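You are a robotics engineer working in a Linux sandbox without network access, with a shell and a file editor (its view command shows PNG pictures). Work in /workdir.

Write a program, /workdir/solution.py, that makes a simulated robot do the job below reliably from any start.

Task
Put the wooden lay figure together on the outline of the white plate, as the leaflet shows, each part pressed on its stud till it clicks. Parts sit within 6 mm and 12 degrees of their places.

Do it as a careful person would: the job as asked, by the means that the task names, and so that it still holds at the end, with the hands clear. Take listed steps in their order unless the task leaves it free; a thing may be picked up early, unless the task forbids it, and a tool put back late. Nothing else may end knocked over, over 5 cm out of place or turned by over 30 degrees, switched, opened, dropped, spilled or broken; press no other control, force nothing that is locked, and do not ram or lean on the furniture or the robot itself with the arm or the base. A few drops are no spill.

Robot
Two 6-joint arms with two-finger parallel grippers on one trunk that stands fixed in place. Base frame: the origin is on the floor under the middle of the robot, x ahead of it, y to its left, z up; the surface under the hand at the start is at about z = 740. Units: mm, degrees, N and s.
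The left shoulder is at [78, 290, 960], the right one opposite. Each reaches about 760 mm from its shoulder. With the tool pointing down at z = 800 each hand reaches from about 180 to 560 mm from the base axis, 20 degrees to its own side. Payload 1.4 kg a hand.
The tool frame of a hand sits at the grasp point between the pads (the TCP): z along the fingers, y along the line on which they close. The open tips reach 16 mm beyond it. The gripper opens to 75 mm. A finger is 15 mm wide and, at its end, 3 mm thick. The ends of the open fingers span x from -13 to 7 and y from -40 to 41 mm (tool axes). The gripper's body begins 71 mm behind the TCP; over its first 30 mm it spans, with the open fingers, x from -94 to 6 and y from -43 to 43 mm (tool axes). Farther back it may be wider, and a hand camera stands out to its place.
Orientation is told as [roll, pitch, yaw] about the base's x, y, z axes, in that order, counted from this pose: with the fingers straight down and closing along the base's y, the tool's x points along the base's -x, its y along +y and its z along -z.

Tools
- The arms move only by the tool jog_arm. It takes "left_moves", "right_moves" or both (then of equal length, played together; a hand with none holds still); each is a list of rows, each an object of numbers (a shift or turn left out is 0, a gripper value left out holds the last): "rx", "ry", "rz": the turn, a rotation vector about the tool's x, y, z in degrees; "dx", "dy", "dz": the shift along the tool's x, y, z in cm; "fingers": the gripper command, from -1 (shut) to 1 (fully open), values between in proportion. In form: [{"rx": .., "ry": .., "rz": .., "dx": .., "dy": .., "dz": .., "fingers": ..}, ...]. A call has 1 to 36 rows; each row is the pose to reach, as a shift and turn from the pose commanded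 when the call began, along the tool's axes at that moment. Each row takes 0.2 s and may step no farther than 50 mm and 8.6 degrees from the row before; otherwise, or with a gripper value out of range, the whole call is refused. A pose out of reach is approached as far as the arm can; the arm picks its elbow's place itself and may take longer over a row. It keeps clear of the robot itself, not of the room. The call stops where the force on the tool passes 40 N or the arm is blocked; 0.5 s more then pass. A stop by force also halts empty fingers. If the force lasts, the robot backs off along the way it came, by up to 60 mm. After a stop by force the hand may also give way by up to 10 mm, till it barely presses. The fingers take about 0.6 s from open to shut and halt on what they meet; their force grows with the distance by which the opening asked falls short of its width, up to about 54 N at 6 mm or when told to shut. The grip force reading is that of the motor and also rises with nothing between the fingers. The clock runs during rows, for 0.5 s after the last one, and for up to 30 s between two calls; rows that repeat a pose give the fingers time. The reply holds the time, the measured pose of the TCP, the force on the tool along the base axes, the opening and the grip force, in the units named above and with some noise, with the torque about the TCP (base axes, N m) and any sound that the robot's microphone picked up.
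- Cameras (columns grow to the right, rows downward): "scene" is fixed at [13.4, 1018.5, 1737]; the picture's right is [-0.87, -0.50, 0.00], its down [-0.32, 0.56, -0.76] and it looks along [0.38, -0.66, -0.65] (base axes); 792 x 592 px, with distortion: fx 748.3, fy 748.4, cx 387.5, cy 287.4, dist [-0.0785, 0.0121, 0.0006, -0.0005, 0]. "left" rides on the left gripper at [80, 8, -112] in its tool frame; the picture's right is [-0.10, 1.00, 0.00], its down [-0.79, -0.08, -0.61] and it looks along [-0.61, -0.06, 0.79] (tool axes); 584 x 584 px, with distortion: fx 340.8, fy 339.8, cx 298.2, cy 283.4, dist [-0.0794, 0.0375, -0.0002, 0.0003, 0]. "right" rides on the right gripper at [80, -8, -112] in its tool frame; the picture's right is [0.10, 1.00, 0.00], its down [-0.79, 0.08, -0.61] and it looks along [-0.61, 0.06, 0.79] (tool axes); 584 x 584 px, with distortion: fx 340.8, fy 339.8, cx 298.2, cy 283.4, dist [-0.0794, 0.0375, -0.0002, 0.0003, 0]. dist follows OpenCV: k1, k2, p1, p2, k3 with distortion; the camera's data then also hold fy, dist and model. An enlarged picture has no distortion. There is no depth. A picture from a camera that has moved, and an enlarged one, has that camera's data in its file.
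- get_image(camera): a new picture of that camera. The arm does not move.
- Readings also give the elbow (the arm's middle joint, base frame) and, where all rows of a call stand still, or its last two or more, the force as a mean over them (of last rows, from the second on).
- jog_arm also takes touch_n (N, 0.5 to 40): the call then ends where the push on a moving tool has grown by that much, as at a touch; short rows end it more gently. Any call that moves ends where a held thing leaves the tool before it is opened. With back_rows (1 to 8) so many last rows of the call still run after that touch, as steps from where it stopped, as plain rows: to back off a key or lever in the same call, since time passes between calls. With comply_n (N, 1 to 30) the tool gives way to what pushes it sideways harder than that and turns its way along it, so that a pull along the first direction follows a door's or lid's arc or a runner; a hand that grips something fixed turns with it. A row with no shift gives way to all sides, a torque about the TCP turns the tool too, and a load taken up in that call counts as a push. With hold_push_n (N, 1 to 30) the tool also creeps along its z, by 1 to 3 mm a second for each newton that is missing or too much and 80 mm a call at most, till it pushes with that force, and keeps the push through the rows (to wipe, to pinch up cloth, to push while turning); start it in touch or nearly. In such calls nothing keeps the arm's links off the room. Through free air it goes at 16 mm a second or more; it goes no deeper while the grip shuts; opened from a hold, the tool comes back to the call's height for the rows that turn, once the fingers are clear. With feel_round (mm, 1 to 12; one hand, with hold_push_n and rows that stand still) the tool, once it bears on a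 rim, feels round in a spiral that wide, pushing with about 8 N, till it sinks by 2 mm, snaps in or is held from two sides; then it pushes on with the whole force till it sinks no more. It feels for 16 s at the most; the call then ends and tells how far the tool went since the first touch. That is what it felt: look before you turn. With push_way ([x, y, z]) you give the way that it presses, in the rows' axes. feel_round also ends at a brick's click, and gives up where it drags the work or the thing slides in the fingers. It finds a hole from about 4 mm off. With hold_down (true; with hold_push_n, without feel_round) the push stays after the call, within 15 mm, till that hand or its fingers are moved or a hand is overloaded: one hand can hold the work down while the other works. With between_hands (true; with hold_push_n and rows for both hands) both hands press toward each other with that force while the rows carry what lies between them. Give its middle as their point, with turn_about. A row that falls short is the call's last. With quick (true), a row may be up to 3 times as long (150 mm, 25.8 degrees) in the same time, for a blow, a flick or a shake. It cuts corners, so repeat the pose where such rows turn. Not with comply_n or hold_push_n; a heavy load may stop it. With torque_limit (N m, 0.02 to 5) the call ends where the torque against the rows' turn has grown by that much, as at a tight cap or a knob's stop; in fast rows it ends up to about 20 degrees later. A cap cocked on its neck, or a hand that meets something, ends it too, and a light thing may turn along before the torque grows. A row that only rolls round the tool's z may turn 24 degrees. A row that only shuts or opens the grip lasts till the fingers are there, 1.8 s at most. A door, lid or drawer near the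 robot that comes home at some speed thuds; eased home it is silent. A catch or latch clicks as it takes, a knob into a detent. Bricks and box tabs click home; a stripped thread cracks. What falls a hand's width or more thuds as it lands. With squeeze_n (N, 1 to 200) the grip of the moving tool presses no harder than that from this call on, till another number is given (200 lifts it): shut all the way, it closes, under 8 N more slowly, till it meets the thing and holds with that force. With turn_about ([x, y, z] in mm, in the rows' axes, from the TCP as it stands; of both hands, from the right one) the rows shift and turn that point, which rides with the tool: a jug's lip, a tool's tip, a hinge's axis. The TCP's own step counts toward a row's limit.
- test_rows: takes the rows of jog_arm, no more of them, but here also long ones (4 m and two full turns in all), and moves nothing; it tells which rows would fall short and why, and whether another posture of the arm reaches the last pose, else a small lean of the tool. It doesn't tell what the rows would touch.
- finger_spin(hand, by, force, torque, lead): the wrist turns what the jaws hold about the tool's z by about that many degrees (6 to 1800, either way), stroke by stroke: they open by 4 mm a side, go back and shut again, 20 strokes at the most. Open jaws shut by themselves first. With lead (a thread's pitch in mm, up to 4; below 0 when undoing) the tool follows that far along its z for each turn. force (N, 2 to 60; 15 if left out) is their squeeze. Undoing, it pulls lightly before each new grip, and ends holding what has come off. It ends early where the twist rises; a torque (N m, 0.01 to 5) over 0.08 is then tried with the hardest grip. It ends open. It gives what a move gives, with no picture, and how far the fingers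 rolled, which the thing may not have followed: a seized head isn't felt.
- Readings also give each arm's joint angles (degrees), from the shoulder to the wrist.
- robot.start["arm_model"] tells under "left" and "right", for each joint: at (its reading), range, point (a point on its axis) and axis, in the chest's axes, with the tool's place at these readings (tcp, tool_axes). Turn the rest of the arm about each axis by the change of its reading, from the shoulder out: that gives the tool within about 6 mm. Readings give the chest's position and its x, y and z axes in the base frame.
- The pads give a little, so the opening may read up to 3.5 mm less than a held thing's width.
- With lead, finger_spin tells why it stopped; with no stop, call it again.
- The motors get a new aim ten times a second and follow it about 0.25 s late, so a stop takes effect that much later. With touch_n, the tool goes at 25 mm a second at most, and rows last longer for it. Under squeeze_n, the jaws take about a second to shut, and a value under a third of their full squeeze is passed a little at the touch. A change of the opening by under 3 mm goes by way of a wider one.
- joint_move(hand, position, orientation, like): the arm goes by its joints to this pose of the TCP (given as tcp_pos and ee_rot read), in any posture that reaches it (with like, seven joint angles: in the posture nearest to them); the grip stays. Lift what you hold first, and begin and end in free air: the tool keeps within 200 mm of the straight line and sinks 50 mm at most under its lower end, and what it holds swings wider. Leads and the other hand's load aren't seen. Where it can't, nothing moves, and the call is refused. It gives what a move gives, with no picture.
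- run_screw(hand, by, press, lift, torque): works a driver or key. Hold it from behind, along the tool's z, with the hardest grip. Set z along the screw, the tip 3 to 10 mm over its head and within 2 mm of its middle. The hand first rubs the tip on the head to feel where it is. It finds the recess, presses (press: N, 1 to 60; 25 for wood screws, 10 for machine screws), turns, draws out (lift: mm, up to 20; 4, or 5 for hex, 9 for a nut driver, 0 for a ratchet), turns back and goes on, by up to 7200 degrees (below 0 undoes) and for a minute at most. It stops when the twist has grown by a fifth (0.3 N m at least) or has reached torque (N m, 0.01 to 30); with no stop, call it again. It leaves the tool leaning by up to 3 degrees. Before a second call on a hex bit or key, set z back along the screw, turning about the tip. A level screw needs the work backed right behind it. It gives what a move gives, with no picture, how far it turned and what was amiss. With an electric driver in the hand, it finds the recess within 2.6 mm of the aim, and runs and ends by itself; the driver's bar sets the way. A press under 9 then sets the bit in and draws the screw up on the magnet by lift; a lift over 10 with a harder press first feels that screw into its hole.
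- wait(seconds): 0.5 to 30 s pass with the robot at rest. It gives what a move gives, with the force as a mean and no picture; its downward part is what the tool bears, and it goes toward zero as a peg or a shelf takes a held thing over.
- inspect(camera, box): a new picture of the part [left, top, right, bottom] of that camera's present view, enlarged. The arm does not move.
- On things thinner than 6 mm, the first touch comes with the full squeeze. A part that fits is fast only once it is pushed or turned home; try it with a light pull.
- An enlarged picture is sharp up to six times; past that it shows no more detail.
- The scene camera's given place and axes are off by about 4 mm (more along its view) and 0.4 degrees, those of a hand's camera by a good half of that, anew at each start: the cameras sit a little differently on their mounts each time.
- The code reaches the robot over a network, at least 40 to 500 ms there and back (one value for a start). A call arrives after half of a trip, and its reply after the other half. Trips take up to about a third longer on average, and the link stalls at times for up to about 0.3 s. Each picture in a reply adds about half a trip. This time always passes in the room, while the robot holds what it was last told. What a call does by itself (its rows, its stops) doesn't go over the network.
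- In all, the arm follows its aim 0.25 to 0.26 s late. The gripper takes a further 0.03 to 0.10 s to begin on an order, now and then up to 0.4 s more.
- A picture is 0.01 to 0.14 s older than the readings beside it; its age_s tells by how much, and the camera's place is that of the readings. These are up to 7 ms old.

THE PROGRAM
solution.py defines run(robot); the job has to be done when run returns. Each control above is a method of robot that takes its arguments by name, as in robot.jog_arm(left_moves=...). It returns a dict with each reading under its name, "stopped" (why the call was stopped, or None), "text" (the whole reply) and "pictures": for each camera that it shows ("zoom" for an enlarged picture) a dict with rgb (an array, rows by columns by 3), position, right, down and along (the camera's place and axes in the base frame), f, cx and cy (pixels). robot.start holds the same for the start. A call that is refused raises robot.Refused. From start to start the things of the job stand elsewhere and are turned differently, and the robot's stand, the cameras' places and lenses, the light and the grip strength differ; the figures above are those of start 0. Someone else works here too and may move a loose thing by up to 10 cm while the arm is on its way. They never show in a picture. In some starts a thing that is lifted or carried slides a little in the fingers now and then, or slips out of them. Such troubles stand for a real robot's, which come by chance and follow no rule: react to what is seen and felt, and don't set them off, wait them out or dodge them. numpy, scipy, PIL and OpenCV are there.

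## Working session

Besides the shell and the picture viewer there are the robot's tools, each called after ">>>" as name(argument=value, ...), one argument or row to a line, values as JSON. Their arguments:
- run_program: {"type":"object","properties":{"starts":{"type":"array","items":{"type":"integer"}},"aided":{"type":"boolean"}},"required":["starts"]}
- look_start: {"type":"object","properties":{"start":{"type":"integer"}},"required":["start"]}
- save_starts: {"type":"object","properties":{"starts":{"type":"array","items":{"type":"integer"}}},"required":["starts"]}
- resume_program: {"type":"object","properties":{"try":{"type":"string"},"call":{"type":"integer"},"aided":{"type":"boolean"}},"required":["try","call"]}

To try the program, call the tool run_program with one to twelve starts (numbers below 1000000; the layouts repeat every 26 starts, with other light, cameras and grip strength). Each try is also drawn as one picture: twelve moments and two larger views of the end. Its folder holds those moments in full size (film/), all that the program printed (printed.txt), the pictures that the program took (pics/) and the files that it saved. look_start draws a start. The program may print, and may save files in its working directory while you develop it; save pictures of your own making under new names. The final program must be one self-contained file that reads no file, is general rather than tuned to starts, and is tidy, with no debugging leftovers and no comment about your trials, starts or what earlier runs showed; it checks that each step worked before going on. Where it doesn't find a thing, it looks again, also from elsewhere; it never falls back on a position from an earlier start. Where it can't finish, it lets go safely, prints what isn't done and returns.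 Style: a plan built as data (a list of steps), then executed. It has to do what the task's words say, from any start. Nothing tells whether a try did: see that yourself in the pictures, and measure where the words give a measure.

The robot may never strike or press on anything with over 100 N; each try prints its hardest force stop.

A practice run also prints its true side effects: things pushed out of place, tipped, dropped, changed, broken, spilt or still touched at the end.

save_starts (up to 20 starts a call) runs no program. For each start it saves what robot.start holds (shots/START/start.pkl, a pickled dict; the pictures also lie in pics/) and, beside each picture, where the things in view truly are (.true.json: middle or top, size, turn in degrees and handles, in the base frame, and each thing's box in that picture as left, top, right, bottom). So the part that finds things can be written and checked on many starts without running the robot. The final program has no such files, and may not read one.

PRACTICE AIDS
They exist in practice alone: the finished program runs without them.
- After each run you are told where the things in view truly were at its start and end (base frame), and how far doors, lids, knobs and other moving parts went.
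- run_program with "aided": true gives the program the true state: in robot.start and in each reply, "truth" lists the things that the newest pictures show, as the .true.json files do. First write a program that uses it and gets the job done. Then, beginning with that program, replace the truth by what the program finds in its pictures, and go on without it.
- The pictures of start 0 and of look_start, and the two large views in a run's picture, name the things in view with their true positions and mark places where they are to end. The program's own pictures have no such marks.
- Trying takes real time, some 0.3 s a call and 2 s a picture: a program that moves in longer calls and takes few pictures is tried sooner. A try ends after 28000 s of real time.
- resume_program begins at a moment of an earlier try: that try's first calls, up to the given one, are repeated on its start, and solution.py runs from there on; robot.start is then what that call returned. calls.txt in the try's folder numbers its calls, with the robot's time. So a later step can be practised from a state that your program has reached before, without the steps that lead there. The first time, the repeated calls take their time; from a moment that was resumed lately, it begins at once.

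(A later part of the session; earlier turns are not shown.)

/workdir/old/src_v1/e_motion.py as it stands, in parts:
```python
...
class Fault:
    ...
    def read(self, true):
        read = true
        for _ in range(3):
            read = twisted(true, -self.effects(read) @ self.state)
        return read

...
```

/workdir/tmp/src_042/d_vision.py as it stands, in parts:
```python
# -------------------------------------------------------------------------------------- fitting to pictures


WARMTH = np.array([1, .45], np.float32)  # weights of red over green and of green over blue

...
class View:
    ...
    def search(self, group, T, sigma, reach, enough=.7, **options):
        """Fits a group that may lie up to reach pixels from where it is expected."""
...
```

```bash
cd /workdir && cat src/i_world.py src/f_plate.py
```

```text
# ------------------------------------------------------------------------------- keeping track of the things

CARRY_HEIGHT = PLATE_TOP + 40  # of the lowest point of the gripper and its load
FARTHEST = 770.  # from a shoulder, that a part can be fetched from
FLAT, ASLANT, IN_HAND = (1, 1, 8, 5, 5, 2), (10, 10, 10, 5, 5, 3), (5, 5, 5, 3, 3, 3)  # how freely a fit may move a part


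class Setback(Exception):
    """A move didn't come off; a fresh look may mend it."""


@dataclass
class Load:
    part: Part
    tool: np.ndarray  # in the part's frame
    width: float  # between the fingers
    seat_cost: float

    def at(self, arm):
        return arm.tool @ inv(self.tool)


class World:
    """The arms, and what is known of the plate and the parts."""

    def __init__(self, robot):
        self.robot, self.belief, self.sounds = robot, Belief(), []
        self.arms = [Arm(robot, hand, self.belief, self.sounds) for hand in SIDE]
        self.bench = self.busy = None
        self.loose = {}  # poses of the loose parts
        self.placed = {}  # poses of the parts of the figure, in the plate's frame
        self.load = None  # in the busy hand

    @property
    def plate(self):
        return self.belief.plate

    def things(self, but=None):
        poses = {name: self.plate @ T for name, T in self.placed.items()} | self.loose
        return [(PARTS[name], T) for name, T in poses.items() if name != but]

    def relief(self, but=None):
        return relief_of(self.bench, self.plate, [(PLATE, self.plate)] + self.things(but))

    def arm_near(self, point):
        return self.arms[int(point[1] < 0)]

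    def travel(self, arm, goal, opening=None):
        """Goes up, across and down to the goal, with the other arm out of the way."""
        if self.busy not in (None, arm):
            self.park(self.busy)
        self.busy = arm
        if arm.slack(goal) < -1:
            raise Setback(f"a place is out of the {arm.hand} arm's reach")
        points = gripper_points(FULL_OPENING)
        if self.load:
            points = np.vstack([points, apply(inv(self.load.tool), self.load.part.corners[::10])])
        clear = max([CARRY_HEIGHT] + [apply(T, part.corners)[:, 2].max() + 15 for part, T in self.things()])

        def lowest(T):
            return apply(T, points)[:, 2].min()

        def at_height(T, height):
            moved = shifted(T, Z * (max(height, clear) - lowest(T)))
            return moved if lowest(T) < clear or arm.slack(moved) > 3 else T

        start, end = (at_height(T, lowest(T)) for T in (arm.tool, goal))
        across = arm.swing(start, end)
        shares = np.linspace(0, 1, len(across) + 1)[1:]
        heights = lowest(start) + shares * (lowest(end) - lowest(start))
        relief, routes = relief_of(self.bench, self.plate, []) if self.bench else None, []
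        for back in range(0, 200, 30):  # bowed towards the robot as far as it takes to pass the leaflet
            path = np.array([at_height(shifted(T, -back * np.sin(np.pi * s) * X), h) for T, s, h in zip(across, shares, heights)])
            near = relief.room(apply(path[:-1], points)) < len(ROOMS) - 1 if relief else False
            routes.append((np.sum(near + 2 * (arm.slack(path[:-1]) < -2)), back, path))
            if not np.any(near):
                break
        path = min(routes)[2]
        rise = [start, start] if gap(start, arm.tool)[0] > 3 else []
        fall = [end, goal] if gap(end, goal)[0] > 3 else []
        if arm.line(*rise, *path, *fall, pace=46, opening=opening, after=len(rise)):
            return
        if self.load or "left the tool" not in arm.reply["text"]:
            raise Setback(f"the {arm.hand} arm was stopped on its way")
        self.travel(arm, goal, opening)

    def park(self, arm):
        self.busy = arm
        self.travel(arm, pose(DOWN, [250, 450 * SIDE[arm.hand], 960]))
        self.busy = None

    def sight_plate(self, arm, view, reach, doubt=0., bare_first=False):
        """Learns from where plate and figure, or else the bare plate, show in the view, up to reach mm from where they should."""
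        plate, bare = self.plate, [(PLATE, HERE)]
        ways = [(bare + [(PARTS[name], T) for name, T in self.placed.items()], [(PARTS[name], T) for name, T in self.loose.items()])]
        if self.placed:
            ways.insert(0 if bare_first else 1, (bare, self.things()))
        sigma, pixels = (4, 4, 4, 12, 12, 12), reach * view.f / max(view.T[2, 3] - PLATE_TOP, 80)
        for group, others in ways:
            options = dict(pivot=apply(inv(plate), arm.tool[:3, 3]), others=others)
            fits = [view.fit(group, plate, sigma, (12, 8, 6, 4, 3, 2), **options)] if reach <= 8 else []
            if not fits or fits[0].share < .68:
                fits.append(view.search(group, plate, sigma, np.clip(pixels, 24, 130), **options))
            fit = max(fits, key=lambda f: f.share)
            if fit.share > .55 and fit.seen > 120:
                self.belief.place_plate(plate, doubt)
                arm.sight_plate(fit)
                view.T = arm.tool @ arm.camera
                return True
        return False

    def facing(self):
        """The yaw at which a hand's picture shows the plate's long side level."""
        return (heading(self.plate) + 180) % 180 - 90

    def view_from_above(self, point, distance, arm=None, row=125):
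        arm = arm or self.arm_near(point)
        self.travel(arm, arm.viewpoint(point, distance, self.facing(), row), None if self.load else FULL_OPENING)
        return arm

    def find_plate(self):
        def scene():
            height, width = self.robot.start["pictures"]["scene"]["rgb"].shape[:2]
            return View(self.robot.inspect(camera="scene", box=[0, 0, width, height])["pictures"]["zoom"])

        views = [scene()]
        for arm in self.arms:
            self.park(arm)
        fit = fit_plate(views + [scene()], (.01, .01, 3, 8, 8, .01))
        self.belief.place_plate(fit.T)
        for arm in self.arms:
            if fit.share < .4:
                self.travel(arm, arm.viewpoint(np.array([560, 60 * SIDE[arm.hand], PLATE_TOP]), 430, 0, 170))
                fit = fit_plate([arm.look()], (5, 5, 5, 20, 20, 20))
                self.belief.place_plate(fit.T, 25)
        if fit.share < .4:
            raise Setback("the plate is not to be seen")

    def calibrate(self, arm):
        """Looks at the plate from a few places to learn how the arm's readings are off."""
        side, found, sightings = SIDE[arm.hand] * Y, False, 0
        for offset, distance, yaw in ((60, 300, 0), (130, 220, -30), (0, 230, -10), (90, 380, 10)):
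            target = self.plate[:3, 3] + offset * side - 30 * X
            self.travel(arm, arm.viewpoint(target, distance, self.facing() + yaw * SIDE[arm.hand], 190), FULL_OPENING)
            found = found or arm.find_fingers()
            sightings += self.sight_plate(arm, arm.look(np.array([.1, 0, .9, .8]) * arm.lens[2]), 10 if sightings else 55)
            if found and sightings >= 2:
                return
        if sightings < 2:
            raise Setback(f"the {arm.hand} hand doesn't see the plate")

    def lookouts(self):
        """Arms and points to look at that cover the table round the plate."""
        middle = self.bench.frame[:3, 3] if self.bench else self.plate[:3, 3]
        return [(arm, middle + [ahead, aside * SIDE[arm.hand], -9]) for arm in self.arms
                for ahead, aside in ((-190, 60), (-190, 340), (30, 340))]

    def overview(self, arm, point, distance=430):
        self.view_from_above(point, distance, arm)
        self.sight_plate(arm, arm.look_at(apply(self.plate, np.c_[PLATE_CORNERS, np.zeros(4)]), 0), 6)
        return arm.look()

    def survey(self):
        """Finds the board and all the loose parts."""
        views = [self.overview(arm, point) for arm, point in self.lookouts()]
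        self.bench = self.bench or Bench(views, self.plate)
        self.loose = {}
        names = [name for name in PARTS if name not in self.placed]
        records, done = [], []
        for spot in sorted((spot for view in views for spot in self.spots_in(view)), key=lambda s: (self.remote(s), s[1])):
            if len(self.loose) == len(names):
                break
            if any(norm(spot - other) < 14 for other in done) or any(
                    norm(apply(T, part.corners)[:, :2] - spot[:2], axis=1).min() < 13 for part, T in self.things()):
                continue
            done.append(spot)
            records.append(self.study(spot, names))
            scores = np.array([[record[n].score if n in record else 0 for n in names] for record in records])
            scores[scores < scores.max(1, keepdims=True) - .1] = 0
            self.loose = {names[j]: records[i][names[j]].T for i, j in zip(*linear_sum_assignment(scores, maximize=True))
                          if scores[i, j] > 0}

    def remote(self, point):
        """Whether a point lies well behind the board, among the things that have no part in the job."""
        return self.bench.outside(point, self.plate)[0] > 65 and apply(inv(self.bench.frame), point)[1] > self.bench.high[1] + 65

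    def spots_in(self, view, split=False):
        spots = unexplained(view, self.bench, self.plate, self.things(), split)
        return [spot for spot in spots if norm(np.abs(spot[:2]) - [60, 300]) < FARTHEST]

    def study(self, spot, names, sought=()):
        """Looks closely at a spot and gives the fits of those of the named parts that may be what lies there."""
        arm = self.busy
        if arm:
            f, centre, size = arm.lens
            camera = arm.tool @ arm.camera
            local, ray = apply(inv(camera), spot), spot - camera[:3, 3]
            column, row = (local[:2] / local[2] * f + centre) / size
            room = 50 * f / local[2] / size
        if not arm or not (room < column < 1 - room and room < row < .43 - room / 2 and unit(ray)[2] < -.72 and norm(ray) < 500):
            arm = self.view_from_above(spot + [0, 70, 0], 370)
        view = arm.look_at(spot + ring((0, 0), 62, 0, 8), 0)
        found = []
        for least, crowded in ((WARM, False), (2 * WARM, False), (WARM, True)):  # wood casts a faint warm glow on the plate
            found.append(Patch(view, spot, self.bench, self.plate, self.things(), least, crowded).recognise(names, sought))
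            if any(fit.share > .6 and fit.score > .7 for fit in found[-1].values()):
                break
        fits, stricter = max(found, key=lambda fits: max((fit.score for fit in fits.values()), default=0)), .08 * self.remote(spot)
        return {name: fit for name, fit in fits.items() if fit.score > .6 + stricter and fit.share > .45 + stricter}

    def search(self, name, near):
        """Looks for a part that isn't where it was: near a point first, then everywhere."""
        self.loose.pop(name, None)
        lookouts = [(None, near, 330), (None, near - 60 * X, 450)] + [(*lookout, 430) for lookout in self.lookouts()]
        for split in (False, True):
            tried = []
            for arm, point, distance in lookouts:
                view = self.overview(arm or self.arm_near(point), point, distance)
                spots = [s for s in self.spots_in(view, split) if not self.remote(s) or norm(s - near) < 110]
                for spot in sorted(spots, key=lambda s: norm(s - near)):
                    if sum(norm(spot - other) < 18 for other in tried) < 2:
                        tried.append(spot)
                        self.identify(spot)
                        if name in self.loose:
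                            return
            if split:
                self.survey()
                if name in self.loose:
                    return
        raise Setback(f"the {name} is not to be found")

    def identify(self, spot, favour=.08):
        """Takes note of the loose part at a spot, be it one that is missing (these are favoured) or one that was moved there."""
        names = [name for name in PARTS if name not in self.placed]
        fits = self.study(spot, names, [name for name in names if name not in self.loose])
        name = max(fits, key=lambda n: fits[n].score + favour * (n not in self.loose), default=None)
        if name and (name not in self.loose or fits[name].score > .72):
            self.loose[name] = fits[name].T

    def refit(self, view, name, T, reach):
        """The pose of a part that should lie within reach mm of T, or None."""
        part = PARTS[name]
        flat = tilt(T) < 4 and self.bench.flat_under(apply(T, part.corners), self.plate, 1)
        if flat:
            T = level_pose(*T[:2, 3], self.bench.level(T[:3, 3], self.plate), heading(T))
        pixels = reach * view.f / norm(T[:3, 3] - view.T[:3, 3])
        group, sigma, others = [(part, HERE)], FLAT if flat else ASLANT, self.things(name)
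        fit = view.search(group, T, sigma, min(pixels, 90), .62, others=others)
        if fit.share < .7:
            fit = max(fit, view.fit(group, T, sigma, (12, 8, 6, 4, 3, 2, 2), others=others), key=lambda f: f.share)
        return fit.T if fit.share > .48 and fit.seen > 40 else None

    def refit_load(self, arm, view):
        """Measures how the part sits in the hand, and keeps it from being taken for something behind it."""
        part, grasp = self.load.part, self.load.tool
        tool, pivot = view.T @ inv(arm.camera), apply(grasp, 10 * Z)
        T, group = tool @ inv(grasp), [(part, HERE)]

        def fitted(start, coarse=()):
            return view.fit(group, start, IN_HAND, (*coarse, 4, 3, 2, 2), pivot=pivot)

        def better(fit, other):
            return other if other.share > fit.share + .04 else fit

        fit = better(fitted(T), fitted(T, (12, 8, 6, 4)))
        turns = [0 * X] + [angle * axis for angle in (12, -12, 25, -25, 42, -42) for axis in (tool[:3, 1], T[:3, 0], T[:3, 2])]
        for k, way in enumerate(turns):
            if fit.share > (.58 if k else .66):
                break
            start = turned_about(apply(T, pivot), turn(way)) @ T
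            fit = better(fit, fitted(view.search(group, start, np.multiply(IN_HAND, 2), 40, .66, pivot=pivot).T))
        if fit.share > .5:
            self.load.tool = inv(fit.T) @ tool
        view.blind.append((part, inv(self.load.tool @ arm.camera)))
        return fit.share > .5


# ------------------------------------------------------------------------------------------ finding the plate

BOARD_SIZE = np.array([901, 341])
ROOM_CORNERS = (130, -800), (982, 800)  # of the part of the table that matters
WARM = .13  # wood and the bag are warmer in colour than table, board and plate by more than this


def plate_guesses(view, count=3):
    """Likely poses of the plate: its printed figure is matched to the picture as seen from above."""
    cell, origin = 4., np.array([150., -550])
    grid = np.stack(np.meshgrid(np.arange(200), np.arange(275)), -1) * cell + origin
    pixels = view.project(np.concatenate([grid, np.full((275, 200, 1), PLATE_TOP)], -1))
    grey = cv2.remap(view.image(1.).min(2), pixels.astype(np.float32), None, cv2.INTER_LINEAR)
    white = np.percentile(grey[view.inside(pixels)], 98)
    above = np.clip((grey / white - .6) / .35, 0, 1).astype(np.float32)

    def bands(picture):
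        return cv2.GaussianBlur(picture, (0, 0), 1) - .85 * cv2.GaussianBlur(picture, (0, 0), 4)

    above, guesses = cv2.copyMakeBorder(bands(above), *[70] * 4, cv2.BORDER_CONSTANT), []
    for angle in range(-180, 180, 3):
        drawing = np.zeros((141, 141), np.float32)
        for figure, shade in [(np.c_[PLATE_CORNERS, np.zeros(4)], 1.)] + [(f, .6) for f in PLATE.figures]:
            corners = (figure @ turn(Z * angle).T)[:, :2] / cell + 70
            cv2.fillPoly(drawing, [(corners * 16).astype(np.int32)], shade, shift=4)
        _, score, _, at = cv2.minMaxLoc(cv2.matchTemplate(above, bands(drawing), cv2.TM_CCORR))
        guesses.append((score, level_pose(*(origin + cell * np.array(at)), PLATE_TOP, angle)))
    best = []
    for _, T in sorted(guesses, key=lambda g: -g[0]):
        if all(gap(T, other)[0] > 20 or gap(T, other)[1] > 8 for other in best):
            best.append(T)
    return best[:count]


def fit_plate(views, sigma):
    fits = [view.fit([(PLATE, HERE)], T, sigma, (8, 6, 4, 3, 2, 2))
            for view in views for T in plate_guesses(view)]
    return max(fits, key=lambda fit: fit.share)


def disc(radius):
    span = np.arange(-int(radius), int(radius) + 1)
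    return (np.hypot(*np.meshgrid(span, span)) <= radius + .45).astype(np.uint8)


def from_above(view, picture, points):
    """The picture's values at a grid of points; not a number where the camera can't see them."""
    local = apply(inv(view.T), points)
    pixels = view.pixels(local).astype(np.float32)
    values = cv2.remap(np.where(view.blocked(), np.nan, picture).astype(np.float32), pixels, None, cv2.INTER_LINEAR)
    return np.where(view.inside(pixels) & (local[..., 2] > 30), values, np.nan)


class Bench:
    """The board that the plate lies on and the table's near edge, in the frame of the plate as it lay at first."""

    def __init__(self, views, plate):
        self.frame = plate
        xs, ys = np.arange(-760, 760, 2.), np.arange(-480, 300, 2.)

        def rises(cue, z, axis, band):
            """How steadily the cue rises at each place along one axis, taken over a band of the other."""
            layers = np.array([from_above(view, cue(view), self.grid(xs, ys, z)) for view in views])
            layers = layers[:, band] if axis == 0 else np.swapaxes(layers, 1, 2)[:, band]
            steps = np.ma.masked_invalid(np.gradient(layers, axis=2)).reshape(-1, layers.shape[2])
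            return np.convolve(steps.clip(-.05, .05).filled(0).sum(0) / (steps.count(0) + 30), [1, 2, 1], "same")

        def dark_stretch(places, first, last, axis):
            """Where the board begins along an axis; it is darker than the table, and the plate lies on it."""
            fits = np.interp(places + BOARD_SIZE[axis], places, last) - first
            holds = (places < PLATE_CORNERS[0, axis] + 15) & (places + BOARD_SIZE[axis] > PLATE_CORNERS[2, axis] - 15)
            return places[holds][fits[holds].argmax()]

        (x0, y0), (x1, y1) = PLATE_CORNERS[0], PLATE_CORNERS[2]
        sides = rises(View.shade, BOARD_TOP, 0, (ys > y0 - 60) & (ys < y1 - 10))
        left = dark_stretch(xs, sides, sides, 0)
        width = (xs > left) & (xs < left + BOARD_SIZE[0])
        beside = width & ((xs < x0 - 15) | (xs > x1 + 15))
        front = dark_stretch(ys, rises(View.shade, TABLE_TOP, 1, beside), rises(View.shade, BOARD_TOP, 1, beside), 1)
        self.low = np.array([left, front])
        self.high = self.low + BOARD_SIZE
        ahead = (ys < front - 14) & (ys > front - 120)
        self.edge = ys[ahead][rises(View.warmth, TABLE_TOP, 1, width)[ahead].argmin()]
        self.backdrop = self.heights_behind(views)

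    def heights_behind(self, views):
        """The heights, mm by mm, of the table and of the big things behind the board; they rise as the leaflet leans."""
        cell = 4
        grid = np.stack([*np.meshgrid(*(np.arange(*ends, cell) + cell / 2 for ends in zip(*ROOM_CORNERS)))], -1)
        grid = np.dstack([grid, np.full(grid.shape[:2], TABLE_TOP)])
        off_board, behind = self.outside(grid, self.frame)[0], apply(inv(self.frame), grid)[..., 1] > PLATE_CORNERS[2, 1] + 12
        table, layers = (off_board > 10) & (off_board < 70) & ~behind, []
        for view in views:
            cues = [np.ma.masked_invalid(from_above(view, cue, grid)) for cue in (view.shade() / .2, view.warmth() / WARM)]
            layers.append(np.ma.maximum(*(cue - np.ma.median(cue[table]) for cue in cues)))
        odd = cv2.morphologyEx(((np.ma.median(layers, 0).filled(0) > 1) & behind).astype(np.uint8), cv2.MORPH_CLOSE, disc(1))
        big = cv2.dilate(cv2.morphologyEx(odd, cv2.MORPH_OPEN, np.ones((15, 19))), disc(2))
        depth = cell * np.maximum.accumulate(big, 1).cumsum(1, float)
        return np.kron(TABLE_TOP + np.minimum(2.6 * depth + 20 * (depth > 0), 300), np.ones((cell, cell))).astype(np.float32)

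    def grid(self, xs, ys, z):
        return apply(self.frame, np.stack(np.broadcast_arrays(xs, ys[:, None], z - PLATE_TOP), -1))

    def outside(self, points, plate):
        """How far the points lie outside the board, and outside the plate (below 0: inside)."""
        boxes = (self.frame, self.low, self.high), (plate, PLATE_CORNERS[0], PLATE_CORNERS[2])
        plans = [(apply(inv(T), points)[..., :2], low, high) for T, low, high in boxes]
        return [np.maximum(low - xy, xy - high).max(-1) for xy, low, high in plans]

    def level(self, points, plate, inset=0):
        off_board, off_plate = self.outside(points, plate)
        return np.where(off_plate < -inset, PLATE_TOP, np.where(off_board < -inset, BOARD_TOP, TABLE_TOP))

    def flat_under(self, points, plate, margin):
        """Whether all the points stand over one level, clear of its edges."""
        sides = [(d.max(-1) < -margin, d.min(-1) > margin) for d in self.outside(points, plate)]
        return sides[1][0] | sides[1][1] & (sides[0][0] | sides[0][1])

    def rested(self, part, T, plate):
        corners = apply(T, part.corners)
        return shifted(T, Z * (self.level(corners, plate) - corners[:, 2]).max())

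    def clutter(self, view, plate):
        """The pixels that may be of wood without being a part: the floor and the sides of board and plate."""
        far = [[x, y, TABLE_TOP - PLATE_TOP] for x in (-1500, 1500) for y in (self.edge + 2, self.edge - 900)]
        pieces = [apply(self.frame, far)]
        for T, low, high, top in ((self.frame, self.low, self.high, -9), (plate, PLATE_CORNERS[0], PLATE_CORNERS[2], 0)):
            corners = np.array([low, [high[0], low[1]], high, [low[0], high[1]]])
            for a, b in zip(corners, np.roll(corners, -1, 0)):
                out = np.cross([*unit(b - a), 0], Z)[:2]
                if (apply(inv(T), view.T[:3, 3])[:2] - a) @ out > 0:
                    pieces.append(apply(T, prism([a - 2 * out, a + 2 * out, b - 2 * out, b + 2 * out], top - 9, top)))
        return view.painted(pieces)
```

```bash
cd /workdir && cp solution.py tmp/driver_solution.py && python dev/build.py && python - <<'E'
import re,ast
t=open('/workdir/solution.py').read()
print('blank runs:',[t[:m.start()].count('\n') for m in re.finditer(r'\n{4,}',t)])
print([l for l in t.splitlines() if re.search(r'open\(|print\(|imwrite|pickle|truth|sys\.|os\.|import ',l)])
tree=ast.parse(t)
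defs=[n.name for n in ast.walk(tree) if isinstance(n,(ast.FunctionDef,ast.ClassDef))]
for d in sorted(set(defs)):
    if len(re.findall(r'\b'+d+r'\b',t))<2: print('unused',d)
consts=set(re.findall(r'\b[A-Z][A-Z_]{2,}\b',t))
for c in consts:
    if len(re.findall(r'\b'+c+r'\b',t))<2: print('unused const',c)
for n in ['suppress','dataclass','replace','cached_property','lru_cache','product','linear_sum_assignment','ConvexHull']:
    print(n,len(re.findall(r'\b'+n+r'\b',t)))
E
cat src/g_sight.py
```

```text
2537 lines, longest 138
blank runs: [650]
['import re', 'from contextlib import suppress', 'from dataclasses import dataclass, replace', 'from functools import cached_property, lru_cache', 'from itertools import product', 'import cv2', 'import numpy as np', 'from numpy.linalg import inv, norm', 'from scipy.optimize import linear_sum_assignment', 'from scipy.spatial import ConvexHull', 'from scipy.spatial.transform import Rotation', '            print(f"Not done, because {trouble}:", ", ".join(" ".join(left) for left in BUILDING[k:]))', '            print(f"Not done, because {trouble}:", *step)', '    print(f"{len(job.placed)} of {len(PARTS)} parts are on their studs; {max(job.open_joints(), 0)} of them didn\'t click.")']
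unused const TCP
unused const BORDER_CONSTANT
unused const BORDER_REPLICATE
suppress 3
dataclass 5
replace 2
cached_property 3
lru_cache 5
product 5
linear_sum_assignment 2
ConvexHull 3


# ------------------------------------------------------------------------------------------ finding the parts

@lru_cache(maxsize=None)
def attitudes_of(part):
    """The ways in which a part may lie: upright, with one end on a step, rolled over, or standing on its far end."""
    attitudes = [turn(pitch * Y) for pitch in (0, 20, -20, 90)[:3 + (not part.studs)]]
    for roll in (28, -28, 90, -90, 127, -127, 155, -155, 180):
        pitched = turn(np.outer(np.arange(-44, 45, 2), Y)) @ turn(roll * X)
        attitudes.append(pitched[(pitched[:, 2] @ (part.corners - part.middle).T).min(1).argmax()])
    return attitudes


def unexplained(view, bench, plate, known, split=False):
    """The middles of warm patches of a part's size that none of the known things accounts for."""
    xs, ys = np.arange(bench.low[0] - 260, bench.high[0] + 260, 1.5), np.arange(bench.edge - 15, bench.high[1] + 130, 1.5)
    grid = bench.grid(xs, ys, BOARD_TOP + 6)
    taken = bench.clutter(view, plate) | view.painted([p for shape, T in known for p in shape.pieces(T, 3)])
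    warmth = from_above(view, np.where(taken, np.nan, view.warmth()), grid)
    if np.isnan(warmth).all():
        return []
    warm = (warmth - np.nanpercentile(warmth, 40) > WARM).astype(np.uint8)
    warm = cv2.morphologyEx(cv2.morphologyEx(warm, cv2.MORPH_CLOSE, disc(2)), cv2.MORPH_OPEN, disc(1))
    warm = cv2.morphologyEx(warm | cv2.morphologyEx(warm, cv2.MORPH_CLOSE, disc(7)) & np.isnan(warmth), cv2.MORPH_OPEN, disc(2))
    if split:
        bulk = cv2.dilate(cv2.morphologyEx(warm, cv2.MORPH_OPEN, disc(12)), disc(2))
        warm = cv2.morphologyEx(warm & ~bulk, cv2.MORPH_OPEN, disc(3))
    count, labels, stats, middles = cv2.connectedComponentsWithStats(warm)
    return [grid[int(middles[i, 1]), int(middles[i, 0])] for i in range(1, count)
            if 110 < stats[i, 4] * 1.5 ** 2 < 7500 and stats[i, 2:4].max() * 1.5 < 190]


class Patch:
    """A warm patch in an enlarged picture, at about a pixel to the mm, and the parts that it could be."""

    def __init__(self, view, spot, bench, plate, known, least, crowded):
        """least: how warm a pixel of it is; crowded: whether other things may have merged with the part."""
        self.view, self.bench, self.plate, self.known = view, bench, plate, known
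        self.scale = apply(inv(view.T), spot)[2] / view.f
        vague = bench.clutter(view, plate) | view.blocked() | view.painted([p for s, T in known for p in s.pieces(T, 1)])
        chroma = self.shrunk(-np.diff(view.tone, axis=2))
        self.vague = self.shrunk(vague.astype(np.float32)) > .3
        if not self.vague.all():
            chroma -= np.percentile(chroma[~self.vague], 35, axis=0)
        warm = (chroma @ WARMTH > least) & ~self.vague
        warm = cv2.morphologyEx(warm.astype(np.uint8), cv2.MORPH_CLOSE, disc(2))
        warm = cv2.morphologyEx(warm, cv2.MORPH_OPEN, disc(2))
        bridged = warm | (cv2.morphologyEx(warm, cv2.MORPH_CLOSE, disc(8)) & self.vague)
        count, labels = cv2.connectedComponents(bridged)
        rows, columns = np.nonzero(warm)
        away = norm(np.c_[columns, rows] - view.project(spot) * self.scale, axis=1)
        self.area = 0
        if (away < 30).any():
            votes = np.bincount(labels[rows, columns], np.exp(-away / 8), count)
            self.own = (labels == votes.argmax()) & (away.min() < 30) & (bridged > 0)
            self.own &= norm(np.stack(np.indices(warm.shape)[::-1], -1) - view.project(spot) * self.scale, axis=-1) < 75
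            self.area = self.own.sum()
            self.image = np.where(self.own, 1, np.where(self.vague, .35, 0)).astype(np.float32)
            self.points = view.on_level(np.argwhere(self.own)[:, ::-1] / self.scale, spot[2])
            red, yellow = np.median(chroma[self.own & (warm > 0)], axis=0)
            hue = np.degrees(np.arctan2(yellow, red))
            self.colours = [c for c, fits in (("red", red > .55), ("dark", hue < 46 and red < .7), ("pale", hue > 38)) if fits]
            self.crowded = crowded or self.area > 3500
            self.spot = spot if self.crowded else self.points.mean(0)

    def shrunk(self, picture):
        return cv2.resize(picture, None, fx=self.scale, fy=self.scale, interpolation=cv2.INTER_AREA)

    def match(self, part, T, slide):
        """How well the part's silhouette fits the patch, and its pose where it fits best."""
        pixels = [self.view.project(p) * self.scale for p in part.pieces(T)]
        low, high = np.vstack(pixels).min(0).astype(int) - 6, np.vstack(pixels).max(0).astype(int) + 7
        inside = np.zeros((high - low)[::-1], np.uint8)
        for piece in pixels:
            cv2.fillConvexPoly(inside, cv2.convexHull(((piece - low - .5) * 8).astype(np.int32)), 1, shift=3)
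        around = cv2.dilate(inside, disc(4)) - inside
        stencil = inside * (1 / inside.sum() + .5 / max(self.area, inside.sum())) - around / around.sum()
        window = cv2.warpAffine(self.image, np.c_[np.eye(2), slide - low], tuple(high - low + 2 * slide), borderValue=.35)
        _, score, _, at = cv2.minMaxLoc(cv2.matchTemplate(window, stencil.astype(np.float32), cv2.TM_CCORR))
        middle = apply(T, part.middle)
        aim = self.view.on_level(self.view.project(middle) + (np.array(at) - slide) / self.scale, middle[2])
        return score / 1.5, shifted(T, aim - middle)

    def placed(self, part, R, middle):
        """The part at rest in this attitude, where the line of sight to that middle puts it."""
        T = pose(R, middle - R @ part.middle)
        for _ in range(2):
            height = apply(self.bench.rested(part, T, self.plate), part.middle)[2]
            T = pose(R, self.view.on_level(self.view.project(middle), height) - R @ part.middle)
        return T

    def guesses(self, parts, attitudes, each):
        """Poses by how well their silhouettes fit: so many for each part in each of a slice of its attitudes."""
        spreads, axes = np.linalg.eigh(np.cov(self.points[:, :2].T))
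        axis, length = np.degrees(np.arctan2(axes[1, 1], axes[0, 1])), np.ptp(self.points[:, :2] @ axes[:, 1])
        slim = spreads[1] > 2.6 * spreads[0] and not self.crowded
        found = []
        for part in parts:
            for R in attitudes_of(part)[attitudes]:
                lying = R[2, 0] > -.9
                if lying and length < 1.5 * part.radius - 22:
                    continue
                angles = axis + (np.add.outer([0, 180], [-12, 0, 12]).ravel() if slim and lying else np.arange(0, 360, 20))
                middle = apply(self.placed(part, R, self.spot), part.middle)
                poses = pose(turn(np.outer(angles, Z)) @ R)
                tries = [self.match(part, shifted(T, middle - apply(T, part.middle)), 34 if self.crowded else 14) for T in poses]
                found += [(score, part, T) for score, T in sorted(tries, key=lambda t: -t[0])[:each]]
        return sorted(found, key=lambda f: -f[0])

    def refined(self, part, T):
        middle = apply(T, part.middle)
        _, T = max((self.match(part, turned_about(middle, turn(a * Z)) @ T, 4) for a in (-8, -4, 0, 4, 8)), key=lambda m: m[0])
        T = self.placed(part, T[:3, :3], apply(T, part.middle))
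        flat = tilt(T) < 1 and self.bench.flat_under(apply(T, part.corners), self.plate, 2)
        fit = self.view.fit([(part, HERE)], T, (1, 1, 10, 6, 6, 2) if flat else (14, 14, 14, 6, 6, 3),
                            (16, 12, 8, 6, 4, 4, 3, 2, 2), others=self.known)
        fit.score = (fit.share + self.match(part, fit.T, 0)[0]) / 2
        corners, ray = apply(fit.T, part.corners), self.view.T[:3, 3] - apply(fit.T, part.middle)
        sunk = (self.bench.level(corners, self.plate, 4) - corners[:, 2]).max()
        fit.T = shifted(fit.T, max(sunk - .5, 0) * ray / ray[2])
        return fit

    def recognise(self, names, sought):
        """The best fit of each likely part.  Where none fits well, the sought ones are tried in every attitude."""
        fits = {}
        for among, attitudes, each, most in ((names, slice(1), 2, 5), (names, slice(1, None), 2, 9), (sought, slice(None), 6, 80)):
            parts = [PARTS[name] for name in among if self.area > 150 and PARTS[name].colour in self.colours]
            guesses = self.guesses(parts, attitudes, each) if parts else []
            for score, part, T in guesses[:most]:
                if score > max(guesses[0][0] - .15, .4):
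                    fit = self.refined(part, T)
                    if part.name not in fits or fit.score > fits[part.name].score:
                        fits[part.name] = fit
            if any(fit.share > .72 and fit.score > .78 for fit in fits.values()):
                break
        return fits
```

```bash
cd /workdir && cat src/h_grasp.py
```

```text
# ------------------------------------------------------------------------------------------- choosing grasps

ROOMS = np.array([0, 1, 2, 3.5, 5, 8])  # free room round the fingers
ROOM_COST = np.array([np.inf, 6, 2.5, 1, .3, 0])
GAPS = np.array([2.5, 4.5, 8])  # between each finger and the part when the gripper is opened for it
LEANS = np.array([-38, -30, -20, -10, 0, 10, 20, 30, 38, 45, 50])  # about the closing line; above 0 the camera goes down
FAR_LEANS = np.array([46, 50, 53])  # for the utmost reach; at the last the camera all but touches the board
SEAT_ROLLS = np.array([0, -4, 4, -7, 7])  # an eye still slips over its stud when rolled this much, which adds reach
REGRASP_COST = 7.
AWKWARD = 16.  # a part whose best grasp costs more is first slid to a better place
OVERTURNED = 42.  # a part that is tilted by more is turned upright by passing it from hand to hand
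MEETING_ROOM = (330, -70, 860), (450, 70, 990)  # corners of the space in which the hands meet


class Relief:
    """The heights of things, mm by mm, and how much room points have above them."""

    def __init__(self, low, high, floor):
        self.low = np.array(low)
        self.heights = np.full((np.array(high) - self.low)[::-1], floor, np.float32)

    def cells(self, points):
        columns, rows = np.moveaxis((points[..., :2] - self.low + .5).astype(int), -1, 0)
        return rows.clip(0, self.heights.shape[0] - 1), columns.clip(0, self.heights.shape[1] - 1)

    def add_slab(self, corners):
        mask = cv2.fillConvexPoly(np.zeros(self.heights.shape, np.uint8), np.c_[self.cells(corners)[::-1]].astype(np.int32), 1)
        np.maximum(self.heights, corners[0, 2], out=self.heights, where=mask > 0)

    def add(self, shape, T):
        points = apply(T, shape.skin)
        np.maximum.at(self.heights, self.cells(points), points[:, 2].astype(np.float32))

    @cached_property
    def widened(self):
        return [cv2.dilate(self.heights, disc(room)) for room in ROOMS[1:]]

    def sunk(self, points):
        """For each set of points, how far it would have to rise to be clear."""
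        return (self.heights[self.cells(points)] - points[..., 2]).max(-1)

    def room(self, points, above=1.2):
        """For each set of points, which of ROOMS is free round all of them."""
        cells = self.cells(points)
        return sum((points[..., 2] - above > heights[cells]).all(-1) for heights in self.widened)


def relief_of(bench, plate, things):
    relief = Relief(*ROOM_CORNERS, bench.backdrop)
    for T, low, high, z in ((bench.frame, bench.low, bench.high, BOARD_TOP - PLATE_TOP), (plate, *PLATE_CORNERS[::2], 0)):
        relief.add_slab(apply(T, np.array([[*low, z], [high[0], low[1], z], [*high, z], [low[0], high[1], z]])))
    for shape, T in things:
        relief.add(shape, T)
    return relief


def pinch(at, yaw, lean, depth=4.5):
    """The tool with its lowest tip at the height of a point, and so many mm of the end of its pads centred on it."""
    R = turn(yaw * Z) @ turn(-lean * Y) @ DOWN
    edges = np.array([[FINGER[0, 1], 0, FINGER[0, 0]], [FINGER[1, 1], 0, FINGER[1, 0]], [FINGER[1, 2], 0, FINGER[1, 0]],
                      [FINGER[0, 2], 0, FINGER[0, 0]]], float)
    rim = along(edges, .5)[0] @ R.T
    end = rim[rim[:, 2] < rim[:, 2].min() + depth]
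    return pose(R, np.array(at) - [*(end[:, :2].min(0) + end[:, :2].max(0)) / 2, end[:, 2].min()])


@dataclass
class Grasps:
    T: np.ndarray  # the tool in the part's frame
    width: np.ndarray
    cost: np.ndarray
    seat_cost: np.ndarray  # on top of that, for seating the part with this grasp
    room: np.ndarray  # that the part itself leaves, for each of GAPS

    def __getitem__(self, k):
        return Grasps(*(field[k] for field in vars(self).values()))

    def points(self, T, gaps=GAPS):
        """Points of the gripper for each grasp and each of the gaps, with the part at the pose T."""
        shares = np.minimum((self.width[:, None] + 2 * gaps) / FULL_OPENING, 1)[..., None, None]
        return apply((T @ self.T)[:, None], gripper_points(0) + shares * (gripper_points(FULL_OPENING) - gripper_points(0)))

    @staticmethod
    def of(shape, rows, T=HERE, floor=0.):
        """Grasps from rows of pose, width and costs, on a shape that lies at the pose T."""
        own = Relief(T[:2, 3].astype(int) - 160, T[:2, 3].astype(int) + 160, floor)
        own.add(shape, T)
        grasps = Grasps(*map(np.array, zip(*rows)), None)
        return replace(grasps, room=own.room(grasps.points(T)))

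    @staticmethod
    def held(load, shorts):
        """A grasp as it has turned out, with the part let go so much short of its place."""
        grasps = Grasps.of(load.part, [(shifted(load.tool, short * Z), load.width + 1.5, short, load.seat_cost) for short in shorts])
        grasps.room[:] = [2, 3, 3]
        return grasps

    @staticmethod
    def at(shape, sites, T=HERE, floor=0., far=False):
        """The grasps that the shape leaves room for.  A site: point, yaw, width, cost and cost for seating."""
        ways = [*product((0, 180), LEANS), *far * [*product((-10, 0, 10, 170, 180, 190), FAR_LEANS)]]
        rows = [(inv(T) @ pinch(at, yaw + way, lean), width, cost + (lean / 30) ** 2 + (way % 180 > 0),
                 seat + (max(lean - 15, 0) / 9) ** 2) for at, yaw, width, cost, seat in sites for way, lean in ways]
        grasps = Grasps.of(shape, rows, T, floor)
        return grasps[grasps.room.max(1) > 0]

    def rate(self, arm, T, relief, tight=False):
        """The cost of each grasp on the part at the pose T, and the opening to come with; if tight, with nothing to spare."""
        cost, opening = reach_cost(arm.slack(T @ self.T) + 2.5 * tight) + 10 * tight, np.zeros(len(self.T))
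        k = np.flatnonzero(np.isfinite(cost))
        points = self[k].points(T, np.r_[-1, GAPS])
        rooms = np.minimum(relief.room(points[:, 1:], 0 if tight else 1.2), self.room[k])
        cost[k] += ROOM_COST[rooms.max(1)] + 10 * (relief.room(points[:, 0], 0) == 0)  # the fingers would pinch a neighbour too
        opening[k] = np.minimum(self.width[k] + 2 * GAPS[rooms.argmax(1)], FULL_OPENING)
        return cost, opening

    def rate_seat(self, arm, T, relief, spare=2.):
        """The cost of seating the part at the pose T with each grasp, the roll to do it at, and the opening to let go with."""
        seats = np.array([T @ seat_roll(roll) for roll in SEAT_ROLLS])
        tools = seats[:, None] @ self.T
        costs = 2 * reach_cost(np.minimum(arm.slack(tools), arm.slack(shifted(tools, 20 * Z))) - spare)
        costs += (SEAT_ROLLS[:, None] / 2.5) ** 2
        best, cost, rooms = costs.argmin(0), costs.min(0) + self.seat_cost, np.zeros((len(self.T), 2), int)
        k = np.flatnonzero(np.isfinite(cost))
        rooms[k] = relief.room(self[k].points(seats[best[k]], GAPS[:2]))
        return cost + .7 * ROOM_COST[rooms[:, 0]], SEAT_ROLLS[best], self.width + 2 * np.where(rooms[:, 1] > 1, GAPS[1], GAPS[0])

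    def rate_beside(self, held, width):
        """The cost of each grasp while the other gripper, that wide, holds the part at the pose held."""
        opening = round(width + 2 * GAPS[1])
        points = self.points(HERE)[:, 1]
        coming = np.concatenate([points, points - 15 * self.T[:, None, :3, 2]], 1)
        room = outside_gripper(apply(inv(held), coming), opening)
        for own in np.unique(self.width[room > 2].round()):
            k = np.flatnonzero((self.width.round() == own) & (room > 2))
            room[k] = np.minimum(room[k], outside_gripper(apply(inv(self.T[k]) @ held, gripper_points(opening)), own + 2 * GAPS[1]))
        return np.where(room > 2, self.cost + ROOM_COST[self.room[:, 1]] + (8 - room).clip(0), np.inf)


def seat_roll(roll):
    return turned_about(EYE_BOTTOM * Z, turn(roll * X))


def reach_cost(slack):
    return np.where(slack > 2.5, (17 - slack).clip(0) ** 2 / 25, np.inf)


@lru_cache(maxsize=None)
def grasps_of(part, far=False):
    """Where an upright part can be held: across its body, by its eye, a lug or a stud, or lengthwise."""
    never, sites = np.inf, []
    if part.kind == "pelvis":
        sites += [((6, 0, z), 0, 54, extra, 0) for z, extra in ((3.5, 0), (7, 1))]
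        sites += [((6, 0, 4), yaw, 56, 6, never) for yaw in (-18, 18)]
        sites += [((-2.5, y, 9.3), 90, 35, 5, never) for y in (-10, 0, 10)]
    else:
        xs, widths = part.plan[:8:-1].T
        slopes = np.abs(np.gradient(widths, xs))
        for k in {widths[:7].argmax(), *(i for i in (2, 4, 6) if slopes[i] < .22)}:
            width = 2 * np.interp(xs[k] + np.array([-4, 0, 4]), xs, widths).max()
            sites += [((xs[k], 0, z), 0, width, 8 * slopes[k] + extra, xs[k] / 25) for z, extra in ((3, 0), (6, 1.2), (9, 4))]
        k = widths[:7].argmax()
        sites += [((xs[k], 0, 3.5), yaw, 2 * widths[k] + 1, 6, never) for yaw in (-20, 20)]
        sites += [((0, 0, 9.4), yaw, 2 * LUG_RADIUS, 2 + abs(yaw) / 20, .5) for yaw in (-30, -15, 0, 15, 30)]
        sites += [((0, 0, 10.8), yaw, 2 * LUG_RADIUS, 7 + abs(yaw) / 20, 2) for yaw in (-20, 0, 20)]  # for beside a step
        end = part.length + LUG_RADIUS * bool(part.studs)
        if end + LUG_RADIUS < 62 and len(part.studs) < 2:
            sites += [(((end - LUG_RADIUS) / 2, 0, z), 90 + yaw, end + LUG_RADIUS, cost + abs(yaw) / 4, never)
                      for yaw in (-12, 0, 12) for z, cost in ((3, 3), (9.4, 6))[:2 - len(part.studs)]]
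    for x, y, _ in part.studs:
        towards = np.degrees(np.arctan2(y, x - part.middle[0]))
        sites += [((x, y, 2.6), towards + yaw, 2 * LUG_RADIUS, 3 + abs(yaw) / 20, never) for yaw in (-30, 0, 30)]
        sites += [((x, y, z), towards + yaw, 2 * STUD_RADIUS, cost, never) for yaw in range(-90, 90, 30)
                  for z, cost in ((9.2, 6), (10.6, 8))[:1 + far]]
    return Grasps.at(part, sites, far=far)


def grasps_overturned(part, T, far):
    """Grasps from above on a part that lies on its side or its back: across its body, its eye or a lug, or lengthwise."""
    points, sites = apply(T, part.skin), []
    floor, first, last = points[:, 2].min(), part.plan[:, 0].min(), part.plan[:, 0].max()
    body = [[x, 0, 8.5] for x in np.linspace(first, last, 7)[2:6]]
    ends = [[x, y, 4] for x, y, _ in part.studs] + [[0, 0, 11.5]] * (part.kind != "pelvis")
    ways, tries = [way for way in T[:3, 1:3].T if abs(way[2]) < .8], []  # tries: the closing line, the place, its skew and a cost
    for way in ways[:1] if abs(T[2, 0]) < .3 else ways:
        tries += [(way, place, 0, 0) for place in body] + [(way, place, 0, 2) for place in ends]
        tries += [(way, body[1], skew, 6) for skew in (-22, 22)]
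    if abs(T[2, 0]) < .3 and len(part.studs) < 2:
        tries += [(T[:3, 0], [part.middle[0], 0, z], skew, 3 + abs(skew) / 4) for z in ([7.6] if part.studs else [9, 12])
                  for skew in (-12, 0, 12)]
    for way, place, skew, cost in tries:
        x, y, z = apply(T, place)
        yaw, top = np.degrees(np.arctan2(way[1], way[0])) - 90, points[norm(points[:, :2] - [x, y], axis=1) < 6, 2].max()
        frame = level_pose(x, y, max(floor + 3.5, z - 6, top - 18), yaw)
        local = apply(inv(frame), points)
        across = local[(np.abs(local[:, 0]) < 7) & (local[:, 2] > 0), 1]
        if np.ptp(across) < 64:
            sites.append((apply(frame, Y * (across.min() + across.max()) / 2), yaw + skew, np.ptp(across), cost, np.inf))
    return Grasps.at(part, sites, T, floor, far)


def beyond_easy_reach(part, T):
    return max(norm(np.abs(apply(T, part.middle)[:2]) - [60, 300]) - 580, 0)


def grasps_for(part, T):
    far = bool(beyond_easy_reach(part, T) > 50)
    return grasps_of(part, far) if tilt(T) < OVERTURNED else grasps_overturned(part, T, far)


def upwards(T):
    """The way from which a part at this pose is approached."""
    return T[:3, 2] if tilt(T) < OVERTURNED else Z


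def pushed(part, T, at, way):
    """The poses that a part passes through while a point of it is pushed along the way."""
    poses = [T]
    for _ in range(5):
        point = apply(poses[-1], at)
        lever = point - apply(poses[-1], part.middle)
        angle = np.degrees(np.cross(lever, way / 5)[2] / (lever @ lever + part.radius ** 2 / 3))
        poses.append(shifted(turned_about(point, turn(angle * Z)) @ poses[-1], way / 5))
    return np.array(poses[1:])


def slides_for(part, T, arms, bench, plate, around):
    """Pushes that would make a part easier to grasp: their costs, the part's point to push and the way.

    around is the relief without the part.  A part goes up a step only where it rests on its edge already.
    """
    grasps, corners, found = grasps_for(part, T), apply(T, part.corners), []
    levels = bench.level(corners, plate)
    on_edge = ((levels > levels.min()) & (np.abs(bench.outside(corners, plate)).min(0) > 2) & (corners[:, 2] > levels - 4)).any()
    ways = np.multiply.outer([20, 35, 70], turn(np.outer(np.arange(0, 360, 30), Z)) @ X).reshape(-1, 3)
    for aside, way in product((0, -.5, .5), ways):
        at = part.middle + aside * part.radius * X
        poses = pushed(part, T, at, way)
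        on_way, end = apply(poses, part.corners[::2]), poses[-1]
        climbs, flat = (bench.level(on_way, plate) - on_way[..., 2]).max() > 5, bench.flat_under(on_way[-1], plate, 3)
        if apply(inv(bench.frame), on_way[-1])[:, 1].min() < bench.low[1] + 10 or climbs and not on_edge:
            continue
        if flat and tilt(T) < OVERTURNED:
            end = level_pose(*end[:3, 3], heading(end))
        end = bench.rested(part, end, plate)
        ends = [turned_about(apply(end, part.middle), turn(angle * Z)) @ end for angle in (-25, 0, 25)]
        cost = np.mean([min(25, *((grasps.cost + grasps.rate(arm, P, around)[0]).min() for arm in arms)) for P in ends])
        distance = beyond_easy_reach(part, end)
        if cost < 20 or distance < beyond_easy_reach(part, T) - 8:
            blocked = (around.heights[around.cells(on_way)] - np.maximum(bench.level(on_way, plate), on_way[..., 2])).max() > 5
            found.append((cost + distance / 10 + norm(way) / 30 + 3 * abs(aside) + 2 * climbs + 12 * blocked + 6 * ~flat, at, way))
    return sorted(found, key=lambda f: f[0])


def pusher(arm, point, top, way, around, relief):
    """The cost and the pose from which the shut fingers best push a point of a part, which is that high, along the way."""
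    bearing = np.degrees(np.arctan2(point[1] - 300 * SIDE[arm.hand], point[0] - 60))
    veer, lean, spin, behind = (a.reshape(-1, 1) for a in np.meshgrid(
        [-30, -15, 0, 15, 30], [0, 20, 35, 45, 50, 55], [-108, -90, -45, 0, 45, 90, 108], np.arange(6, 60, 3)))
    R = turn((bearing + veer) * Z) @ turn(-lean * Y) @ turn(spin * Z) @ DOWN
    tools = pose(R, point - behind * unit(way) - R @ (FINGER_TIP * Z))
    k = np.flatnonzero(arm.slack(tools) > 0)
    tools, points = tools[k], apply(tools[k], gripper_points(0))
    others = np.max([around.sunk(points + share * way) for share in np.linspace(0, 1, 7)], axis=0) + 4
    rise = np.maximum(relief.sunk(points) + 1, others)[:, None] * Z
    meets = relief.sunk(points + rise[:, None] + 10 * unit(way)) > 2
    hook = np.minimum(top - apply(tools, FINGER_TIP * Z)[:, 2] - rise[:, 2], 10)
    slack = np.min([arm.slack(shifted(tools, rise + by)) for by in (0 * Z, 30 * Z, way)], axis=0)
    costs = reach_cost(slack) + 1.5 * (10 - hook) + (lean / 30 + np.abs(spin) / 90 + np.abs(veer) / 30 + behind / 40)[k, 0]
    options = zip(np.where(meets & (hook > 2), costs, np.inf), shifted(tools, rise))
    return min(options, key=lambda option: option[0], default=(np.inf, None))


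def apart(arm, tool):
    """Where a hand comes from to meet the other one."""
    return shifted(tool @ pose(p=-70 * Z), 60 * SIDE[arm.hand] * Y)


def meeting(part, giver, held, width, taker):
    """How a part that is held so can best be passed on: the cost, the part's pose and the taker's grasp."""
    def cost_for(arm, tools):
        wrist = SIDE[arm.hand] * apply(tools, [-HAND_OFFSET, 0, -HAND_LENGTH])[:, 1]
        costs, k = np.full(len(tools), np.inf), np.flatnonzero(wrist > 70)
        low = apply(tools[k], gripper_points(FULL_OPENING)[::3])[..., 2].min(1)
        slack = np.minimum(arm.slack(tools[k]), arm.slack(apart(arm, tools[k])))
        costs[k] = np.where(low > PLATE_TOP + 45, reach_cost(.7 * slack) + (170 - wrist[k]).clip(0) / 40, np.inf)
        return costs

    turns = Rotation.random(6000, random_state=0).as_matrix()
    poses = pose(turns, np.random.default_rng(0).uniform(*MEETING_ROOM, (len(turns), 3)) - turns @ part.middle)
    giving = cost_for(giver, poses @ held)
    poses, giving = poses[np.isfinite(giving)], giving[np.isfinite(giving)]
    grasps = grasps_of(part)
    beside = grasps.rate_beside(held, width)
    best = np.argsort(beside)[:80]
    costs = giving + np.array([cost_for(taker, poses @ grasps.T[k]) + beside[k] for k in best])
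    k, i = np.unravel_index(costs.argmin(), costs.shape)
    return costs[k, i], poses[i], grasps[best[k]]


def free_spots(part, bench, plate, things, keep_free=None):
    """Poses in which the part could lie flat and clear of the rest, and a cost for each.

    With keep_free, a later pose of the plate, they are off the plate and off its way there.
    """
    taken = Relief(*ROOM_CORNERS, 0)
    for shape, T in [(PLATE, plate)] + things:
        taken.add(shape, T)
    for share in np.linspace(0, 1, 4) if keep_free is not None else ():
        taken.add_slab(apply(blend(plate, keep_free, share), np.c_[PLATE_CORNERS, np.zeros(4)]))
    distance = cv2.distanceTransform((taken.heights == 0).astype(np.uint8), cv2.DIST_L2, 3)
    middles = bench.grid(np.arange(bench.low[0] - 110, bench.high[0] + 110, 21.), np.arange(bench.low[1] + 15, bench.high[1] - 10, 17.),
                         PLATE_TOP).reshape(-1, 3)
    middles = middles[distance[taken.cells(middles)] > 20]
    turns = turn(np.outer(np.arange(0, 360, 22.5), Z))
    poses = pose(turns, middles[:, None] - turns @ (part.middle * [1, 1, 0])).reshape(-1, 4, 4)
    flat = part.corners[:, :2]
    rim = apply(poses, along(np.c_[flat[ConvexHull(flat).vertices[::4]]] @ np.eye(2, 3), 12)[0])
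    room = distance[taken.cells(rim)].min(1)
    inland = apply(inv(bench.frame), rim)[..., 1].min(1) - bench.low[1]
    good = (room > 13) & bench.flat_under(rim, plate, 7) & (inland > 5)
    poses[:, 2, 3] = bench.level(rim[:, 0], plate)
    return poses[good], ((32 - room).clip(0) / 8 + (50 - inland).clip(0) / 30)[good]


def best_spot(spots, relief, first, second):
    """The cheapest spot to put a part on with one of the first grasps, for taking it up with one of the second.

    Each of the two is a list of arm, grasps and their costs.  Gives the total cost, the spot, and the first
    grasp as its arm, index and opening.
    """
    poses, bound = spots[0], spots[1].copy()
    for choices in (first, second) if second else (first,):
        bound += np.min([(costs + reach_cost(arm.slack(poses[:, None] @ grasps.T))).min(1) for arm, grasps, costs in choices], axis=0)
    best = np.inf, None, None
    for k in np.argsort(bound)[:120]:
        if bound[k] >= best[0] - .3:
            break
        total, chosen = spots[1][k], []
        for choices in (first, second) if second else (first,):
            rated = [(arm, costs, *grasps.rate(arm, poses[k], relief)) for arm, grasps, costs in choices]
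            arm, costs, extra, opening = min(rated, key=lambda r: (r[1] + r[2]).min())
            i = (costs + extra).argmin()
            total += costs[i] + extra[i]
            chosen.append((arm, i, opening[i]))
        if total < best[0]:
            best = total, poses[k], chosen[0]
    return best


def shortlist(arms, grasps, costs, most=36):
    """For each arm that has any, its cheapest grasps with their costs."""
    picks = [np.argsort(c)[:min(most, np.isfinite(c).sum())] for c in costs]
    return [(arm, grasps[k], c[k]) for arm, c, k in zip(arms, costs, picks) if len(k)]
```

```bash
cd /workdir && python - <<'E'
import re
p='src/d_vision.py'
t=open(p).read().rstrip('\n')+'\n'
t=t.replace("fitting to pictures\n\n\nWARMTH","fitting to pictures\n\nWARMTH")
open(p,'w').write(t)
E
python dev/build.py && python - <<'E'
import re
t=open('/workdir/solution.py').read()
print('blank runs:',[t[:m.start()].count('\n') for m in re.finditer(r'\n{4,}',t)])
for m in re.finditer(r'^# -----.*$',t,re.M):
    print(repr(t[m.start()-4:m.start()]),m.group()[-40:],repr(t[m.end():m.end()+6]))
E
cp solution.py tmp/solution_final_a.py; md5sum solution.py; df -h /workdir | tail -1
```

```text
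2534 lines, longest 138
blank runs: []
'1)\n\n' ------------------------------- geometry '\n\nX, Y'
')\n\n\n' -------------------------------- the kit '\n\nLUG_'
')\n\n\n' ------------------ the arms and grippers '\n\nSIDE'
'=0)\n' -------------------- fitting to pictures '\n\nWARM'
't\n\n\n' ------------------------ moving the arms '\n\nWORK'
'5\n\n\n' ---------------------- finding the plate '\n\nBOAR'
')\n\n\n' ---------------------- finding the parts '\n\n@lru'
's\n\n\n' ------------------------ choosing grasps '\n\nROOM'
']\n\n\n' ------------ keeping track of the things '\n\nCARR'
'5\n\n\n' --------------------- handling the parts '\n\nHOVE'
')\n\n\n' -------------------------------- the job '\n\nWORK'
874e62b9a0facadc205de44003d58bc7  solution.py
/dev/vda        252G   24G   59G  29% /
```

```bash
cd /workdir && python - <<'E'
p='src/d_vision.py'
t=open(p).read()
open(p,'w').write('\n\n'+t.lstrip('\n'))
E
python dev/build.py && sed -n 448,458p solution.py && cp solution.py tmp/solution_final_a.py; md5sum solution.py
```

```text
2536 lines, longest 138

def outside_gripper(points, opening):
    """How far the nearest of each set of points keeps from the gripper, its camera and its wrist."""
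    rear = Solid(prism([(-100, -49), (-100, 49), (105, -49), (105, 49)], -200, -88))
    return np.min([solid.depth(points).min(-1) for solid in [rear, *gripper_shape(opening).solids]], axis=0)


# -------------------------------------------------------------------------------------- fitting to pictures

WARMTH = np.array([1, .45], np.float32)  # weights of red over green and of green over blue

4fdafafacbf74773bee42378bac7c008  solution.py
```

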